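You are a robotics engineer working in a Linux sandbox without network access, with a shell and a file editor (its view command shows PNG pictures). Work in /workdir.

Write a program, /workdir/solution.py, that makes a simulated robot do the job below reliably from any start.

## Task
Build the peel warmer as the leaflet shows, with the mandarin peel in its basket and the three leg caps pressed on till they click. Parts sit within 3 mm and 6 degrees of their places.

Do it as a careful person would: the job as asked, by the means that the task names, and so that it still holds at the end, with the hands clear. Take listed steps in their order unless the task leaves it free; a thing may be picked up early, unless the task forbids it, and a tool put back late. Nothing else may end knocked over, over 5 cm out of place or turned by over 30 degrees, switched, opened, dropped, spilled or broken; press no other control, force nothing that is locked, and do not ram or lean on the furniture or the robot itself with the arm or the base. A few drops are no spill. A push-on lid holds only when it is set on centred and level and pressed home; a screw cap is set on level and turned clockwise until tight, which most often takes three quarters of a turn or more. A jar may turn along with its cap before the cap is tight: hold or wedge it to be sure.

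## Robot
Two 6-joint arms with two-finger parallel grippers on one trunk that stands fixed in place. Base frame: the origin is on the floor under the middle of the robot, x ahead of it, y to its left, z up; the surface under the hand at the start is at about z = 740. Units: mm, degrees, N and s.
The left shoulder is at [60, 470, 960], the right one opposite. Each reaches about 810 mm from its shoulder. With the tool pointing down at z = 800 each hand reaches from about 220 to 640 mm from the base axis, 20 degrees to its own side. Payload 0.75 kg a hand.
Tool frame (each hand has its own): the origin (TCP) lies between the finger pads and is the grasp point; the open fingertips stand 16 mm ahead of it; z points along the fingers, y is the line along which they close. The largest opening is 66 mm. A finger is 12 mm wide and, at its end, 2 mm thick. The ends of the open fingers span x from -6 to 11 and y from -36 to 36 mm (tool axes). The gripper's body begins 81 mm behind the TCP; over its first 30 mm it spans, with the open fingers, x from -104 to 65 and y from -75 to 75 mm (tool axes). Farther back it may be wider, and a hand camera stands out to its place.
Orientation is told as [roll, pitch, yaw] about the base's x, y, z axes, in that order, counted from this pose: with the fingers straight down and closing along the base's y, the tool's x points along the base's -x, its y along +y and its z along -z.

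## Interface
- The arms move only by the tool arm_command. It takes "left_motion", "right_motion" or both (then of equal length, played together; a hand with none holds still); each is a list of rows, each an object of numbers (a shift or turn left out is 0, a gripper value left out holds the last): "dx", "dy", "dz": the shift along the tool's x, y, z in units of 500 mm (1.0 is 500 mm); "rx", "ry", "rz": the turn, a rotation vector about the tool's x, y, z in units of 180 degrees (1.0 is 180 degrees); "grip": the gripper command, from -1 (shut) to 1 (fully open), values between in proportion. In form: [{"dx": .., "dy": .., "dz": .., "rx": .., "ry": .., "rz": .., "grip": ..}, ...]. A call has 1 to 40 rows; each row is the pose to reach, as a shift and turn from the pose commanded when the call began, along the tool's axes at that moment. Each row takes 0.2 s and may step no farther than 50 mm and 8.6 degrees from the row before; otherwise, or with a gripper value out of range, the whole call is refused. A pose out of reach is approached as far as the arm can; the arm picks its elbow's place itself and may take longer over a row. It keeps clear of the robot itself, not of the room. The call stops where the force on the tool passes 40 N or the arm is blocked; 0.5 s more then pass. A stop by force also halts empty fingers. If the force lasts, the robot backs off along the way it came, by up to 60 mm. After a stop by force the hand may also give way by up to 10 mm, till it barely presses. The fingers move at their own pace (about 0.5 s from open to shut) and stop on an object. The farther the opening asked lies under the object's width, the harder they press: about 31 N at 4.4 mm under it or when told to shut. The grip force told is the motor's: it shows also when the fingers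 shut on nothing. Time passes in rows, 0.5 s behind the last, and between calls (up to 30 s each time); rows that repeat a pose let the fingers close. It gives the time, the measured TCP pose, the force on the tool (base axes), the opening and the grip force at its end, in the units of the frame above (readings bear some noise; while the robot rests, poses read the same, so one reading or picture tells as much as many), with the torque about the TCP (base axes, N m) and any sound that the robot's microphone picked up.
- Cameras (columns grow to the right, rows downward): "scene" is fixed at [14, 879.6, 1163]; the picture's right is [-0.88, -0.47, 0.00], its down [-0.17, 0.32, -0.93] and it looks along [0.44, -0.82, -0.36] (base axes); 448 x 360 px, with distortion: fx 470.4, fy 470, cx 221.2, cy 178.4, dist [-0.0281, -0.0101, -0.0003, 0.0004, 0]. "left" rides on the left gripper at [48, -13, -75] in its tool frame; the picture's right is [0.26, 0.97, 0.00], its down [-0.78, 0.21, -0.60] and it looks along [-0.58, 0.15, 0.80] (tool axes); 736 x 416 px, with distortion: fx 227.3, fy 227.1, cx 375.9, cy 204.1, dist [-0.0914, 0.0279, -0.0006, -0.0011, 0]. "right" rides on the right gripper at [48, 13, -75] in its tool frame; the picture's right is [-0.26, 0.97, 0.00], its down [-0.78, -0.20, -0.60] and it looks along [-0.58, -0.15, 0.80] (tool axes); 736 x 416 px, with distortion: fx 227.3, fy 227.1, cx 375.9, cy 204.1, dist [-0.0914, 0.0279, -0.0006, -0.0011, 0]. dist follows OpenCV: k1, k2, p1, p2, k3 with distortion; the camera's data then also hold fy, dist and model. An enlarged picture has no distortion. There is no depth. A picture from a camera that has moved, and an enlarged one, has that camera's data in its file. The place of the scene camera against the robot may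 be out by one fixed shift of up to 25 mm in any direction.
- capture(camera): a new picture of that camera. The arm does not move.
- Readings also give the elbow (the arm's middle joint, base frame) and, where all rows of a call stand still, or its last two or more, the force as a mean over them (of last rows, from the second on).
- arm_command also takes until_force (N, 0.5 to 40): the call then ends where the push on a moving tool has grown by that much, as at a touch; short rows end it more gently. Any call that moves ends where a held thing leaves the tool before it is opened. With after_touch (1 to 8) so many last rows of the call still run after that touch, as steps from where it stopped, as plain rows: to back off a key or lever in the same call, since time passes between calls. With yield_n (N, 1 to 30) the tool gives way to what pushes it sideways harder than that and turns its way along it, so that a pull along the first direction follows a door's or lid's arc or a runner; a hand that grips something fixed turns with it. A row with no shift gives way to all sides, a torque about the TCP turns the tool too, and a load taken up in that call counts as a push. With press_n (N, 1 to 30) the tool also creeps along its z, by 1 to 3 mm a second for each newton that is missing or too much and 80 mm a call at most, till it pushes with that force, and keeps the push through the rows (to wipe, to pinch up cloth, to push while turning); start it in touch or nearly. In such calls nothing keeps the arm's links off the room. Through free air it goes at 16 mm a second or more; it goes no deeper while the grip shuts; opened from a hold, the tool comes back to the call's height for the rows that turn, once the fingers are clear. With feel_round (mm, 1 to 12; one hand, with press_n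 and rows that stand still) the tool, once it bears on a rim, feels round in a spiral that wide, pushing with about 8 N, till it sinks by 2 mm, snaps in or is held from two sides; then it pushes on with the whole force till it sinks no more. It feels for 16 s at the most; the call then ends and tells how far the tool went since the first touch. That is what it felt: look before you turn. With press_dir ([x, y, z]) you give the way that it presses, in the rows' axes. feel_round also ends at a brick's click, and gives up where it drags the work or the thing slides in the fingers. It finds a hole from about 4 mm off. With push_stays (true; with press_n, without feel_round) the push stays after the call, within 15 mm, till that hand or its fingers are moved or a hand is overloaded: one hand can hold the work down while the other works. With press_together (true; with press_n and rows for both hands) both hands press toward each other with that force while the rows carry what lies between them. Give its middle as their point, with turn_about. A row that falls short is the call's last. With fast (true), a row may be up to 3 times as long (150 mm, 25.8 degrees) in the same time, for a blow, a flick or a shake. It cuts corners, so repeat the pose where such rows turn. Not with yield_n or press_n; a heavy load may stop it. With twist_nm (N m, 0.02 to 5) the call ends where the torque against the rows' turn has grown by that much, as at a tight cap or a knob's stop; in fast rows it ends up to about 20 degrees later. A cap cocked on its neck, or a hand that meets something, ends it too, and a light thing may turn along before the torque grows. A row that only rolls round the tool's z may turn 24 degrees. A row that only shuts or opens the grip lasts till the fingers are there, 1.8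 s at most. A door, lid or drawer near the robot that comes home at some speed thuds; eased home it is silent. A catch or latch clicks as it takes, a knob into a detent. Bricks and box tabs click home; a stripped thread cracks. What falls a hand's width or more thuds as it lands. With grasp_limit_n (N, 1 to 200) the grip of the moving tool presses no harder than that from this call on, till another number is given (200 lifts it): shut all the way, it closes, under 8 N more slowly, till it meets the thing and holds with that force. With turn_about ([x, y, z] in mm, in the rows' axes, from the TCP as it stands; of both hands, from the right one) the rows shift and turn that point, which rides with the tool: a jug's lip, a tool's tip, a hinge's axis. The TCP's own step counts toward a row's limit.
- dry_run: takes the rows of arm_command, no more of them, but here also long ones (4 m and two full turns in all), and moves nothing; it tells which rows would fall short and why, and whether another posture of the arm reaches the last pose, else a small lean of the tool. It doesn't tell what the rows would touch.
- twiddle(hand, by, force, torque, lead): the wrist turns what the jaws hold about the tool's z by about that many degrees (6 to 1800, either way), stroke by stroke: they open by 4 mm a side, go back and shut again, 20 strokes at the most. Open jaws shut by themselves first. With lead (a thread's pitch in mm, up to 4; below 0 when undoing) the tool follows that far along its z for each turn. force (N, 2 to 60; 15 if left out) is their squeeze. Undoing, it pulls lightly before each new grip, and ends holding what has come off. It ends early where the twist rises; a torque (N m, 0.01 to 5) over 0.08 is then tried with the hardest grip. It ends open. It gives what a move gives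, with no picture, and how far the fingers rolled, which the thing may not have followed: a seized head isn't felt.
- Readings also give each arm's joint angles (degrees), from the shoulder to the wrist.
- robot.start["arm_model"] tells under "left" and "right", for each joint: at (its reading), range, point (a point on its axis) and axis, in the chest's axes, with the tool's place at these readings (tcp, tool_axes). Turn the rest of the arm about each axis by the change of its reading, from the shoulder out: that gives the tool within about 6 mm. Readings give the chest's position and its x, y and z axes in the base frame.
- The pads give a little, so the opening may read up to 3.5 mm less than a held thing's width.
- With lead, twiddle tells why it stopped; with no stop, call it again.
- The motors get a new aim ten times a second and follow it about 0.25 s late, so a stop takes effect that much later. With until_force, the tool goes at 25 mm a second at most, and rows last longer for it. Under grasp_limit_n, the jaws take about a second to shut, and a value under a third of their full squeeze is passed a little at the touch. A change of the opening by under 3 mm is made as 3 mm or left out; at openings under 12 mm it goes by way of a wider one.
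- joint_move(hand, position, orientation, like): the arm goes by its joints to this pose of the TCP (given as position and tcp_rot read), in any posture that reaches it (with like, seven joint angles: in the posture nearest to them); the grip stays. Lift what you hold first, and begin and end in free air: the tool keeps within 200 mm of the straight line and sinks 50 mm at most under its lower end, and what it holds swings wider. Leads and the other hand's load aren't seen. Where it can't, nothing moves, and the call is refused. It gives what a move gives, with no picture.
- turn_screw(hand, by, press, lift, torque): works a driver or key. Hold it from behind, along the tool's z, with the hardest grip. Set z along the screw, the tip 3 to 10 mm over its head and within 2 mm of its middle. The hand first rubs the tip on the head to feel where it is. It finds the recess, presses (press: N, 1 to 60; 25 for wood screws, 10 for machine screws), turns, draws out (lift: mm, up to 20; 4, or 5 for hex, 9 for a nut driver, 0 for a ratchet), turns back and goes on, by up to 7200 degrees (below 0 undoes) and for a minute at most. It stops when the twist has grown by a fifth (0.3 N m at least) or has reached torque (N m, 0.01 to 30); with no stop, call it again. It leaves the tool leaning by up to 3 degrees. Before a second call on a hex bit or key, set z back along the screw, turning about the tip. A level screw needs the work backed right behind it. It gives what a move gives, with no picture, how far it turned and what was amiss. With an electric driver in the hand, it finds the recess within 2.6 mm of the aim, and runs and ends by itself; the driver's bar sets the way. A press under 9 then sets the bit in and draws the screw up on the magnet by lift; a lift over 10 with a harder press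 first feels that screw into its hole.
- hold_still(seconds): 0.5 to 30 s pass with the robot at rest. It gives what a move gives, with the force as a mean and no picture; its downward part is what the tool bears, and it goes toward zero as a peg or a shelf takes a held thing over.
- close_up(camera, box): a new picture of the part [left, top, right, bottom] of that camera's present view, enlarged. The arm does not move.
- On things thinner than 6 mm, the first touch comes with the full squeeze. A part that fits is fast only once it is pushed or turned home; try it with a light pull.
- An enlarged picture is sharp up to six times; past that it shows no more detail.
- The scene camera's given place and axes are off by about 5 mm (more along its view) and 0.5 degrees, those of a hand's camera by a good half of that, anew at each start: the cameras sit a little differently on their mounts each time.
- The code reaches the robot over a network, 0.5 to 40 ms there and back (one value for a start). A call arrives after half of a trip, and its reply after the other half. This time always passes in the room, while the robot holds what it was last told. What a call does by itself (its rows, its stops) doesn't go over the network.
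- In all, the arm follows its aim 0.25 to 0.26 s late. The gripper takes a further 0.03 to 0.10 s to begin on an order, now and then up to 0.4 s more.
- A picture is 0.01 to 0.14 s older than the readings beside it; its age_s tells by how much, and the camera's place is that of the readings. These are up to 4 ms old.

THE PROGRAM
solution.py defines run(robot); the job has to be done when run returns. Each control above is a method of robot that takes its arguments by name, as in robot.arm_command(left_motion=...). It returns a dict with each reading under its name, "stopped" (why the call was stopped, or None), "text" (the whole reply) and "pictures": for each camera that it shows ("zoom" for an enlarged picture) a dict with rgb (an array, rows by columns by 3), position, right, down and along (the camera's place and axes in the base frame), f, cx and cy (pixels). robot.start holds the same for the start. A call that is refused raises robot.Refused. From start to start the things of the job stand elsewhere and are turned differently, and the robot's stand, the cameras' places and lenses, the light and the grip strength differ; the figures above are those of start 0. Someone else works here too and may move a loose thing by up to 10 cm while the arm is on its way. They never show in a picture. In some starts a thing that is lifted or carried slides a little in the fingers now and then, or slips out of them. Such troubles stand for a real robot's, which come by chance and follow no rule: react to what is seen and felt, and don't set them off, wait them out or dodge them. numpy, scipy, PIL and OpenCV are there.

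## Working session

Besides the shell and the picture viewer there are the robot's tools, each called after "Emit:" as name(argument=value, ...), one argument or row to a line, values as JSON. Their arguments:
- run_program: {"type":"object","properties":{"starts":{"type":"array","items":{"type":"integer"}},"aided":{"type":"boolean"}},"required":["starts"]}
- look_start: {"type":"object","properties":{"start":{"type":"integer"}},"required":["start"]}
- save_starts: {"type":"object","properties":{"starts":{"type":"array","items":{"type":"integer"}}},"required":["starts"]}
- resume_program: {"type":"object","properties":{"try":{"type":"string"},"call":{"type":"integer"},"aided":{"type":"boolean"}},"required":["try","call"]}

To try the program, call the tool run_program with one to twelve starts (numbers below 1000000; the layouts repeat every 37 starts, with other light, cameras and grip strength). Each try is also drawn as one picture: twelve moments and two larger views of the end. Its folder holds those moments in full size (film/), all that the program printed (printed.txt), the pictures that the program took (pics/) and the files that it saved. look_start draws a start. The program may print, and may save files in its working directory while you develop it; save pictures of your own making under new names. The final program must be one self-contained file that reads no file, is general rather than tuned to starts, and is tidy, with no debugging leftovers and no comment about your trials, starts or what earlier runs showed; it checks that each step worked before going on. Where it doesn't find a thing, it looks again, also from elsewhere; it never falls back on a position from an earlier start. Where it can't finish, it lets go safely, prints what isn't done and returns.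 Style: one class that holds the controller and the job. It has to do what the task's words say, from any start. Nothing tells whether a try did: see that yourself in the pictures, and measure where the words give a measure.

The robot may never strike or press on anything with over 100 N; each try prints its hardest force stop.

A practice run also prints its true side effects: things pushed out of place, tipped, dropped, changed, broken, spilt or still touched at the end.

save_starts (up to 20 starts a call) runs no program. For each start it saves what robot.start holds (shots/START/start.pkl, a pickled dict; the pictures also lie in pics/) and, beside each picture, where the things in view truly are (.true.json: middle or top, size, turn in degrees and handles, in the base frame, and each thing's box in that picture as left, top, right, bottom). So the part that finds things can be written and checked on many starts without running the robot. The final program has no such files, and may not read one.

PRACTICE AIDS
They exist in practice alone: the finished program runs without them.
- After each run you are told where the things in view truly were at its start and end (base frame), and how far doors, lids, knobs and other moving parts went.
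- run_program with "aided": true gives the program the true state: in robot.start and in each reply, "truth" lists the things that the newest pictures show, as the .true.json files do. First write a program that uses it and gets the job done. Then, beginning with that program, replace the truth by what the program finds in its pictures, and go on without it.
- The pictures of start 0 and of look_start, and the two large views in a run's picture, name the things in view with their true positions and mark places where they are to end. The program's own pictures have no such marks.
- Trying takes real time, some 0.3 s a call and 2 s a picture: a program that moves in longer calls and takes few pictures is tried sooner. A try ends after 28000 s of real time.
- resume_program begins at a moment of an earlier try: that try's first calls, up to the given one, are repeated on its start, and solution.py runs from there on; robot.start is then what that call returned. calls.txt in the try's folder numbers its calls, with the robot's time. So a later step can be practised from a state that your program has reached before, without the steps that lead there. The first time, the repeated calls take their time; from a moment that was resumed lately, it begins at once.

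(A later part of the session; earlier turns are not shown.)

Emit:
run_program(
  starts=[91,105,106,107,108,109,110,111],
  aided=true,
)

```text
start 91: the program ran to its end; ended at 1221 s after 1012 calls; force stops 0; side effects: none; picture: runs/061_start91/film.png
truly, at the start (base frame, mm): peel warmer base middle [535.0, -35.0, 755.0], turned -90.0 degrees; tealight holder middle [331.0, 197.0, 752.0], turned -4.0 degrees; tealight middle [423.0, 212.0, 756.0], turned -69.0 degrees; glass chimney middle [353.0, 367.0, 774.0], turned 69.0 degrees; brass leg middle [467.0, 137.0, 807.0], turned -88.0 degrees; brass leg middle [532.0, 140.0, 807.0], turned -88.0 degrees; brass leg middle [597.0, 142.0, 807.0], turned -88.0 degrees; pot ring middle [536.0, 300.0, 759.0], turned -88.0 degrees; copper pot middle [561.0, -209.0, 776.0], turned -91.0 degrees; steeping basket middle [576.0, -400.0, 772.0], turned -146.0 degrees; mandarin peel middle [479.0, -296.0, 758.0], turned -1.0 degrees; copper lid middle [356.0, -207.0, 764.0], turned -63.0 degrees; leg cap middle [485.0, -205.0, 757.0], turned 133.0 degrees; leg cap middle [321.0, -369.0, 749.0], turned -83.0 degrees; leg cap middle [485.0, -394.0, 757.0], turned 153.0 degrees; peel warmer parts board middle [483.0, 253.0, 753.0], turned -88.0 degrees
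truly, at the end (base frame, mm): peel warmer base middle [535.0, -35.0, 755.0], turned -90.0 degrees; tealight holder middle [535.0, -35.0, 758.0], turned 114.0 degrees; tealight middle [535.0, -34.0, 767.0], turned -11.0 degrees; glass chimney middle [535.0, -35.0, 778.0], turned 116.0 degrees; brass leg middle [597.0, -35.0, 811.0], turned -123.0 degrees; brass leg middle [504.0, -89.0, 811.0], turned -161.0 degrees; brass leg middle [504.0, 19.0, 811.0], turned -99.0 degrees; pot ring middle [529.0, -43.0, 856.0], turned 150.0 degrees; copper pot middle [534.0, -35.0, 850.0], turned -104.0 degrees; steeping basket middle [534.0, -34.0, 866.0], turned -37.0 degrees; copper lid middle [534.0, -33.0, 897.0], turned 20.0 degrees; leg cap middle [504.0, 19.0, 869.0], turned -167.0 degrees; leg cap middle [504.0, -89.0, 869.0], turned 140.0 degrees; leg cap middle [597.0, -35.0, 869.0], turned -135.0 degrees; peel warmer parts board middle [483.0, -300.0, 744.0], turned -91.0 degrees; peel warmer parts board middle [483.0, 250.0, 753.0], turned -88.0 degrees
leg cap: it is not to be seen
leg cap: not seated yet
off right [-1.2  0.5] [0.47 0.85 0.51] {'copper pot': [-2.0, 0.0], 'steeping basket': [-2.0, 1.0], 'copper lid': [-2.0, 1.0]}
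off right [-0.1  1. ] [0.48 0.86 0.56] {'copper pot': [-1.0, 0.0], 'steeping basket': [-1.0, 1.0], 'copper lid': [-1.0, 2.0]}
The peel warmer is built.
cpu 164

start 105: the program ran to its end; ended at 1156 s after 1014 calls; force stops 0; side effects: none; picture: runs/061_start105/film.png
truly, at the start (base frame, mm): peel warmer base middle [492.0, 12.0, 755.0], turned -88.0 degrees; tealight holder middle [296.0, 209.0, 754.0], turned -12.0 degrees; tealight middle [393.0, 441.0, 756.0], turned 56.0 degrees; glass chimney middle [304.0, 324.0, 774.0], turned -173.0 degrees; brass leg middle [399.0, 182.0, 807.0], turned -95.0 degrees; brass leg middle [464.0, 176.0, 807.0], turned -95.0 degrees; brass leg middle [529.0, 171.0, 807.0], turned -95.0 degrees; pot ring middle [486.0, 335.0, 759.0], turned -95.0 degrees; copper pot middle [510.0, -158.0, 776.0], turned -90.0 degrees; steeping basket middle [562.0, -321.0, 772.0], turned -156.0 degrees; mandarin peel middle [456.0, -383.0, 758.0], turned 9.0 degrees; copper lid middle [407.0, -230.0, 764.0], turned -90.0 degrees; leg cap middle [294.0, -111.0, 757.0], turned 20.0 degrees; leg cap middle [343.0, -285.0, 757.0], turned -98.0 degrees; leg cap middle [329.0, -144.0, 757.0], turned 1.0 degrees; peel warmer parts board middle [429.0, 295.0, 753.0], turned -95.0 degrees
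truly, at the end (base frame, mm): peel warmer base middle [492.0, 12.0, 755.0], turned -88.0 degrees; tealight holder middle [492.0, 12.0, 758.0], turned 60.0 degrees; tealight middle [493.0, 12.0, 767.0], turned 48.0 degrees; glass chimney middle [491.0, 12.0, 778.0], turned -112.0 degrees; brass leg middle [554.0, 14.0, 812.0], turned 178.0 degrees; brass leg middle [462.0, -43.0, 812.0], turned 161.0 degrees; brass leg middle [459.0, 64.0, 811.0], turned -104.0 degrees; pot ring middle [487.0, 3.0, 856.0], turned 152.0 degrees; copper pot middle [491.0, 11.0, 850.0], turned 7.0 degrees; steeping basket middle [491.0, 12.0, 867.0], turned -58.0 degrees; copper lid middle [492.0, 12.0, 898.0], turned -161.0 degrees; leg cap middle [554.0, 14.0, 869.0], turned 119.0 degrees; leg cap middle [462.0, -43.0, 869.0], turned -12.0 degrees; leg cap middle [459.0, 64.0, 869.0], turned 24.0 degrees; peel warmer parts board middle [429.0, 294.0, 753.0], turned -95.0 degrees; peel warmer parts board middle [435.0, -250.0, 744.0], turned -90.0 degrees
tealight: stopped in row 14 (left hand): the held thing left the tool; the commanded pose is now the measured one
copper pot: it is not where it was
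off right [-1.5 -0.9] [0.65 0.85 0.63] {'copper pot': [-0.8, -0.8], 'steeping basket': [-1.8, -0.8], 'copper lid': [-1.8, -0.8]}
off left [-0.   0.6] [0.56 0.8  0.57] {'copper pot': [-0.8, -0.8], 'steeping basket': [-0.8, 0.2], 'copper lid': [0.2, 0.2]}
The peel warmer is built.
cpu 146

start 106: the program ran to its end; ended at 1023 s after 900 calls; force stops 0; side effects: none; picture: runs/061_start106/film.png
truly, at the start (base frame, mm): peel warmer base middle [427.0, 60.0, 755.0], turned -178.0 degrees; tealight holder middle [427.0, 257.0, 754.0], turned 98.0 degrees; tealight middle [286.0, 253.0, 754.0], turned -179.0 degrees; glass chimney middle [280.0, 411.0, 772.0], turned 145.0 degrees; brass leg middle [420.0, 207.0, 807.0], turned -90.0 degrees; brass leg middle [485.0, 208.0, 807.0], turned -90.0 degrees; brass leg middle [550.0, 208.0, 807.0], turned -90.0 degrees; pot ring middle [493.0, 368.0, 759.0], turned -90.0 degrees; copper pot middle [517.0, -118.0, 776.0], turned -91.0 degrees; steeping basket middle [584.0, -262.0, 772.0], turned 165.0 degrees; mandarin peel middle [307.0, -151.0, 758.0], turned 154.0 degrees; copper lid middle [439.0, -318.0, 764.0], turned 100.0 degrees; leg cap middle [405.0, -138.0, 757.0], turned 118.0 degrees; leg cap middle [366.0, -358.0, 757.0], turned 18.0 degrees; leg cap middle [308.0, -254.0, 757.0], turned -45.0 degrees; peel warmer parts board middle [441.0, -209.0, 744.0], turned -91.0 degrees
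truly, at the end (base frame, mm): peel warmer base middle [427.0, 60.0, 755.0], turned -178.0 degrees; tealight holder middle [427.0, 60.0, 758.0], turned 140.0 degrees; tealight middle [428.0, 60.0, 767.0], turned -49.0 degrees; glass chimney middle [428.0, 60.0, 778.0], turned -100.0 degrees; brass leg middle [429.0, -2.0, 811.0], turned -103.0 degrees; brass leg middle [480.0, 93.0, 811.0], turned -93.0 degrees; brass leg middle [372.0, 89.0, 811.0], turned -104.0 degrees; pot ring middle [428.0, 51.0, 856.0], turned -178.0 degrees; copper pot middle [427.0, 61.0, 850.0], turned -97.0 degrees; steeping basket middle [427.0, 61.0, 866.0], turned -82.0 degrees; copper lid middle [428.0, 60.0, 897.0], turned -145.0 degrees; leg cap middle [429.0, -2.0, 869.0], turned -126.0 degrees; leg cap middle [372.0, 89.0, 869.0], turned 134.0 degrees; leg cap middle [480.0, 93.0, 869.0], turned -121.0 degrees; peel warmer parts board middle [439.0, 322.0, 753.0], turned -90.0 degrees; peel warmer parts board middle [441.0, -209.0, 744.0], turned -91.0 degrees
off right [-1.3  0.5] [0.59 0.87 0.65] {'copper pot': [0.0, 2.0], 'steeping basket': [-1.0, 1.0], 'copper lid': [-1.0, 1.0]}
off left [0.4 0.1] [0.63 0.92 0.89] {'copper pot': [0.0, 1.0], 'steeping basket': [0.0, 1.0], 'copper lid': [1.0, 0.0]}
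The peel warmer is built.
cpu 143

start 107: the program ran to its end; ended at 1114 s after 955 calls; force stops 0; side effects: none; picture: runs/061_start107/film.png
truly, at the start (base frame, mm): peel warmer base middle [478.0, -34.0, 755.0], turned -98.0 degrees; tealight holder middle [384.0, 370.0, 754.0], turned 169.0 degrees; tealight middle [360.0, 140.0, 756.0], turned -2.0 degrees; glass chimney middle [300.0, 369.0, 774.0], turned -23.0 degrees; brass leg middle [412.0, 128.0, 807.0], turned -91.0 degrees; brass leg middle [477.0, 127.0, 807.0], turned -91.0 degrees; brass leg middle [542.0, 126.0, 807.0], turned -91.0 degrees; pot ring middle [488.0, 287.0, 759.0], turned -91.0 degrees; copper pot middle [538.0, -208.0, 776.0], turned 88.0 degrees; steeping basket middle [553.0, -412.0, 772.0], turned -104.0 degrees; mandarin peel middle [321.0, -288.0, 758.0], turned 153.0 degrees; copper lid middle [294.0, -468.0, 763.0], turned -110.0 degrees; leg cap middle [420.0, -171.0, 757.0], turned -1.0 degrees; leg cap middle [319.0, -147.0, 757.0], turned -99.0 degrees; leg cap middle [379.0, -305.0, 757.0], turned -167.0 degrees; peel warmer parts board middle [433.0, 242.0, 753.0], turned -91.0 degrees
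truly, at the end (base frame, mm): peel warmer base middle [478.0, -34.0, 755.0], turned -98.0 degrees; tealight holder middle [478.0, -33.0, 758.0], turned -127.0 degrees; tealight middle [478.0, -32.0, 767.0], turned -71.0 degrees; glass chimney middle [478.0, -33.0, 778.0], turned 15.0 degrees; brass leg middle [539.0, -43.0, 812.0], turned -87.0 degrees; brass leg middle [439.0, -82.0, 811.0], turned -89.0 degrees; brass leg middle [455.0, 24.0, 811.0], turned -102.0 degrees; pot ring middle [472.0, -41.0, 856.0], turned 141.0 degrees; copper pot middle [477.0, -34.0, 850.0], turned 116.0 degrees; steeping basket middle [477.0, -33.0, 866.0], turned -91.0 degrees; copper lid middle [477.0, -33.0, 897.0], turned 34.0 degrees; leg cap middle [439.0, -82.0, 869.0], turned 25.0 degrees; leg cap middle [539.0, -43.0, 869.0], turned 142.0 degrees; leg cap middle [455.0, 24.0, 869.0], turned 123.0 degrees; peel warmer parts board middle [435.0, -300.0, 744.0], turned -90.0 degrees; peel warmer parts board middle [433.0, 242.0, 753.0], turned -91.0 degrees
copper lid: it is not where it was
off right [-1.4 -0.6] [0.57 0.88 0.62] {'copper pot': [-0.8, -0.2], 'steeping basket': [-1.8, -0.2], 'copper lid': [-2.8, -0.2]}
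off right [-0.   0.1] [0.59 0.89 0.65] {'copper pot': [-0.8, -0.2], 'steeping basket': [-0.8, 0.8], 'copper lid': [-0.8, 0.8]}
The peel warmer is built.
cpu 153

start 108: the program ran to its end; ended at 1159 s after 1056 calls; force stops 0; side effects: none; picture: runs/061_start108/film.png
truly, at the start (base frame, mm): peel warmer base middle [552.0, -28.0, 755.0], turned -92.0 degrees; tealight holder middle [367.0, 212.0, 754.0], turned 35.0 degrees; tealight middle [548.0, 233.0, 756.0], turned 68.0 degrees; glass chimney middle [388.0, 393.0, 774.0], turned -171.0 degrees; brass leg middle [470.0, 181.0, 807.0], turned -88.0 degrees; brass leg middle [535.0, 184.0, 807.0], turned -88.0 degrees; brass leg middle [600.0, 186.0, 807.0], turned -88.0 degrees; pot ring middle [538.0, 344.0, 759.0], turned -88.0 degrees; copper pot middle [565.0, -192.0, 776.0], turned -90.0 degrees; steeping basket middle [602.0, -399.0, 772.0], turned 72.0 degrees; mandarin peel middle [336.0, -372.0, 755.0], turned -1.0 degrees; copper lid middle [443.0, -307.0, 764.0], turned -42.0 degrees; leg cap middle [353.0, -310.0, 757.0], turned -167.0 degrees; leg cap middle [442.0, -204.0, 757.0], turned -127.0 degrees; leg cap middle [478.0, -402.0, 757.0], turned 40.0 degrees; peel warmer parts board middle [490.0, -284.0, 744.0], turned -90.0 degrees
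truly, at the end (base frame, mm): peel warmer base middle [552.0, -29.0, 755.0], turned -92.0 degrees; tealight holder middle [551.0, -28.0, 758.0], turned 94.0 degrees; tealight middle [552.0, -29.0, 767.0], turned 113.0 degrees; glass chimney middle [552.0, -29.0, 778.0], turned -137.0 degrees; brass leg middle [614.0, -30.0, 812.0], turned 163.0 degrees; brass leg middle [519.0, -81.0, 811.0], turned -170.0 degrees; brass leg middle [522.0, 26.0, 811.0], turned -101.0 degrees; pot ring middle [547.0, -36.0, 856.0], turned 149.0 degrees; copper pot middle [553.0, -27.0, 850.0], turned -115.0 degrees; steeping basket middle [553.0, -27.0, 866.0], turned 34.0 degrees; copper lid middle [552.0, -27.0, 897.0], turned -102.0 degrees; leg cap middle [614.0, -30.0, 869.0], turned -84.0 degrees; leg cap middle [522.0, 26.0, 869.0], turned -33.0 degrees; leg cap middle [519.0, -81.0, 869.0], turned -22.0 degrees; peel warmer parts board middle [485.0, 296.0, 753.0], turned -88.0 degrees; peel warmer parts board middle [490.0, -284.0, 744.0], turned -90.0 degrees
off right [0.6 1.4] [0.63 0.87 0.6 ] {'copper pot': [1.2, 1.7], 'steeping basket': [0.2, 1.7], 'copper lid': [1.2, 1.7]}
off right [0.4 0.8] [0.63 0.87 0.6 ] {'copper pot': [1.2, 1.7], 'steeping basket': [1.2, 1.7], 'copper lid': [0.2, 1.7]}
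The peel warmer is built.
cpu 139

start 109: the program ran to its end; ended at 1179 s after 1034 calls; force stops 0; side effects: none; picture: runs/061_start109/film.png
truly, at the start (base frame, mm): peel warmer base middle [525.0, 65.0, 755.0], turned -3.0 degrees; tealight holder middle [376.0, 222.0, 754.0], turned -88.0 degrees; tealight middle [394.0, 465.0, 756.0], turned -158.0 degrees; glass chimney middle [405.0, 312.0, 774.0], turned -142.0 degrees; brass leg middle [461.0, 224.0, 807.0], turned -88.0 degrees; brass leg middle [526.0, 226.0, 807.0], turned -88.0 degrees; brass leg middle [591.0, 228.0, 807.0], turned -88.0 degrees; pot ring middle [531.0, 387.0, 759.0], turned -88.0 degrees; copper pot middle [560.0, -108.0, 776.0], turned -90.0 degrees; steeping basket middle [649.0, -258.0, 769.0], turned 173.0 degrees; mandarin peel middle [494.0, -332.0, 758.0], turned -129.0 degrees; copper lid middle [488.0, -234.0, 764.0], turned 125.0 degrees; leg cap middle [429.0, -322.0, 757.0], turned -91.0 degrees; leg cap middle [409.0, -263.0, 757.0], turned -31.0 degrees; leg cap middle [449.0, -114.0, 757.0], turned -175.0 degrees; peel warmer parts board middle [485.0, -200.0, 744.0], turned -90.0 degrees
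truly, at the end (base frame, mm): peel warmer base middle [525.0, 65.0, 755.0], turned -3.0 degrees; tealight holder middle [524.0, 66.0, 758.0], turned 166.0 degrees; tealight middle [525.0, 65.0, 767.0], turned 74.0 degrees; glass chimney middle [525.0, 65.0, 778.0], turned -55.0 degrees; brass leg middle [577.0, 32.0, 812.0], turned 179.0 degrees; brass leg middle [469.0, 37.0, 812.0], turned -108.0 degrees; brass leg middle [528.0, 127.0, 811.0], turned -96.0 degrees; pot ring middle [516.0, 62.0, 856.0], turned 117.0 degrees; copper pot middle [525.0, 66.0, 850.0], turned -137.0 degrees; steeping basket middle [524.0, 65.0, 867.0], turned -136.0 degrees; copper lid middle [524.0, 65.0, 898.0], turned 47.0 degrees; leg cap middle [577.0, 32.0, 869.0], turned 20.0 degrees; leg cap middle [528.0, 127.0, 869.0], turned -108.0 degrees; leg cap middle [469.0, 37.0, 869.0], turned -76.0 degrees; peel warmer parts board middle [477.0, 340.0, 753.0], turned -88.0 degrees; peel warmer parts board middle [485.0, -200.0, 744.0], turned -90.0 degrees
leg cap: not seated yet
off right [-0.2 -0.7] [0.54 0.89 0.57] {'copper pot': [0.2, 0.8], 'steeping basket': [-0.8, -0.2], 'copper lid': [-0.8, -0.2]}
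The peel warmer is built.
cpu 164

start 110: the program ran to its end; ended at 1233 s after 1022 calls; force stops 0; side effects: none; picture: runs/061_start110/film.png
truly, at the start (base frame, mm): peel warmer base middle [484.0, 15.0, 755.0], turned -89.0 degrees; tealight holder middle [308.0, 146.0, 754.0], turned -131.0 degrees; tealight middle [434.0, 204.0, 756.0], turned -1.0 degrees; glass chimney middle [343.0, 262.0, 774.0], turned 120.0 degrees; brass leg middle [419.0, 161.0, 807.0], turned -89.0 degrees; brass leg middle [484.0, 162.0, 807.0], turned -89.0 degrees; brass leg middle [549.0, 164.0, 807.0], turned -89.0 degrees; pot ring middle [490.0, 322.0, 759.0], turned -89.0 degrees; copper pot middle [510.0, -158.0, 776.0], turned -90.0 degrees; steeping basket middle [598.0, -289.0, 769.0], turned -129.0 degrees; mandarin peel middle [430.0, -106.0, 758.0], turned 0.0 degrees; copper lid middle [412.0, -264.0, 764.0], turned 87.0 degrees; leg cap middle [330.0, -394.0, 757.0], turned 117.0 degrees; leg cap middle [347.0, -339.0, 757.0], turned 169.0 degrees; leg cap middle [293.0, -124.0, 757.0], turned 90.0 degrees; peel warmer parts board middle [435.0, -250.0, 744.0], turned -90.0 degrees
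truly, at the end (base frame, mm): peel warmer base middle [484.0, 15.0, 755.0], turned -89.0 degrees; tealight holder middle [484.0, 15.0, 758.0], turned 160.0 degrees; tealight middle [483.0, 16.0, 767.0], turned 26.0 degrees; glass chimney middle [483.0, 15.0, 778.0], turned 70.0 degrees; brass leg middle [546.0, 17.0, 812.0], turned 164.0 degrees; brass leg middle [453.0, -39.0, 812.0], turned 178.0 degrees; brass leg middle [452.0, 69.0, 811.0], turned 69.0 degrees; pot ring middle [479.0, 7.0, 856.0], turned 150.0 degrees; copper pot middle [485.0, 16.0, 850.0], turned -125.0 degrees; steeping basket middle [484.0, 15.0, 867.0], turned -104.0 degrees; mandarin peel middle [484.0, 14.0, 855.0], turned -60.0 degrees; copper lid middle [483.0, 15.0, 898.0], turned -176.0 degrees; leg cap middle [452.0, 69.0, 869.0], turned 82.0 degrees; leg cap middle [453.0, -39.0, 869.0], turned -83.0 degrees; leg cap middle [546.0, 17.0, 869.0], turned 164.0 degrees; peel warmer parts board middle [437.0, 276.0, 753.0], turned -89.0 degrees
leg: stopped in row 5 (left hand): the held thing left the tool; the commanded pose is now the measured one
leg: it is not where it was
leg: it is not where it was
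leg: there is no way to take it
leg: there is no way to take it
leg: it is not where it was
leg: it is not where it was
leg: the fingers did not close on it
off right [1.4 0.5] [0.55 0.86 0.58] {'copper pot': [1.2, 0.7], 'steeping basket': [1.2, 0.7], 'copper lid': [1.2, 0.7]}
off left [-0.1 -0.2] [0.6 0.9 0.6] {'copper pot': [1.2, 0.7], 'steeping basket': [0.2, -0.3], 'copper lid': [-0.8, -0.3]}
The peel warmer is built.
cpu 166

start 111: the program ran to its end; ended at 1104 s after 947 calls; force stops 0; side effects: none; picture: runs/061_start111/film.png
truly, at the start (base frame, mm): peel warmer base middle [476.0, 67.0, 755.0], turned -89.0 degrees; tealight holder middle [297.0, 232.0, 754.0], turned 115.0 degrees; tealight middle [298.0, 316.0, 756.0], turned 105.0 degrees; glass chimney middle [344.0, 449.0, 774.0], turned 126.0 degrees; brass leg middle [415.0, 215.0, 807.0], turned -90.0 degrees; brass leg middle [480.0, 215.0, 807.0], turned -90.0 degrees; brass leg middle [545.0, 215.0, 807.0], turned -90.0 degrees; pot ring middle [489.0, 375.0, 759.0], turned -90.0 degrees; copper pot middle [510.0, -108.0, 776.0], turned -90.0 degrees; steeping basket middle [565.0, -232.0, 772.0], turned 107.0 degrees; mandarin peel middle [404.0, -107.0, 758.0], turned 103.0 degrees; copper lid middle [447.0, -229.0, 764.0], turned -87.0 degrees; leg cap middle [361.0, -260.0, 757.0], turned 146.0 degrees; leg cap middle [440.0, -305.0, 757.0], turned 78.0 degrees; leg cap middle [317.0, -156.0, 757.0], turned -54.0 degrees; peel warmer parts board middle [435.0, 330.0, 753.0], turned -90.0 degrees
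truly, at the end (base frame, mm): peel warmer base middle [476.0, 67.0, 755.0], turned -89.0 degrees; tealight holder middle [476.0, 66.0, 758.0], turned -125.0 degrees; tealight middle [477.0, 65.0, 767.0], turned -147.0 degrees; glass chimney middle [475.0, 67.0, 778.0], turned -5.0 degrees; brass leg middle [538.0, 68.0, 811.0], turned -123.0 degrees; brass leg middle [446.0, 12.0, 812.0], turned -98.0 degrees; brass leg middle [444.0, 120.0, 811.0], turned -114.0 degrees; pot ring middle [472.0, 58.0, 856.0], turned 151.0 degrees; copper pot middle [477.0, 66.0, 850.0], turned -133.0 degrees; steeping basket middle [477.0, 66.0, 866.0], turned 61.0 degrees; copper lid middle [477.0, 66.0, 897.0], turned -158.0 degrees; leg cap middle [444.0, 120.0, 869.0], turned -107.0 degrees; leg cap middle [446.0, 12.0, 869.0], turned 56.0 degrees; leg cap middle [538.0, 68.0, 869.0], turned 9.0 degrees; peel warmer parts board middle [435.0, 330.0, 753.0], turned -90.0 degrees; peel warmer parts board middle [435.0, -200.0, 744.0], turned -90.0 degrees
leg cap: it is not where it was
off right [ 0.5 -1.3] [0.61 0.88 0.65] {'copper pot': [1.0, -0.8], 'steeping basket': [1.0, -1.8], 'copper lid': [1.0, -1.8]}
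off left [ 1.  -0.8] [0.61 0.86 0.55] {'copper pot': [1.0, -0.8], 'steeping basket': [1.0, -0.8], 'copper lid': [1.0, -0.8]}
The peel warmer is built.
cpu 156
```

```bash
cd /workdir && python3 tools/final.py solution.py && diff solution.py scratch/solution_061.py && echo same; cp -r src scratch/src_061 2>/dev/null; wc solution.py; ls runs | tail -15
```

```text
1953 lines
same
  1952  12824 101194 solution.py
057_start92
057_start93
057_start94
057_start95
058_start91
059_start91
060_start91
061_start105
061_start106
061_start107
061_start108
061_start109
061_start110
061_start111
061_start91
```

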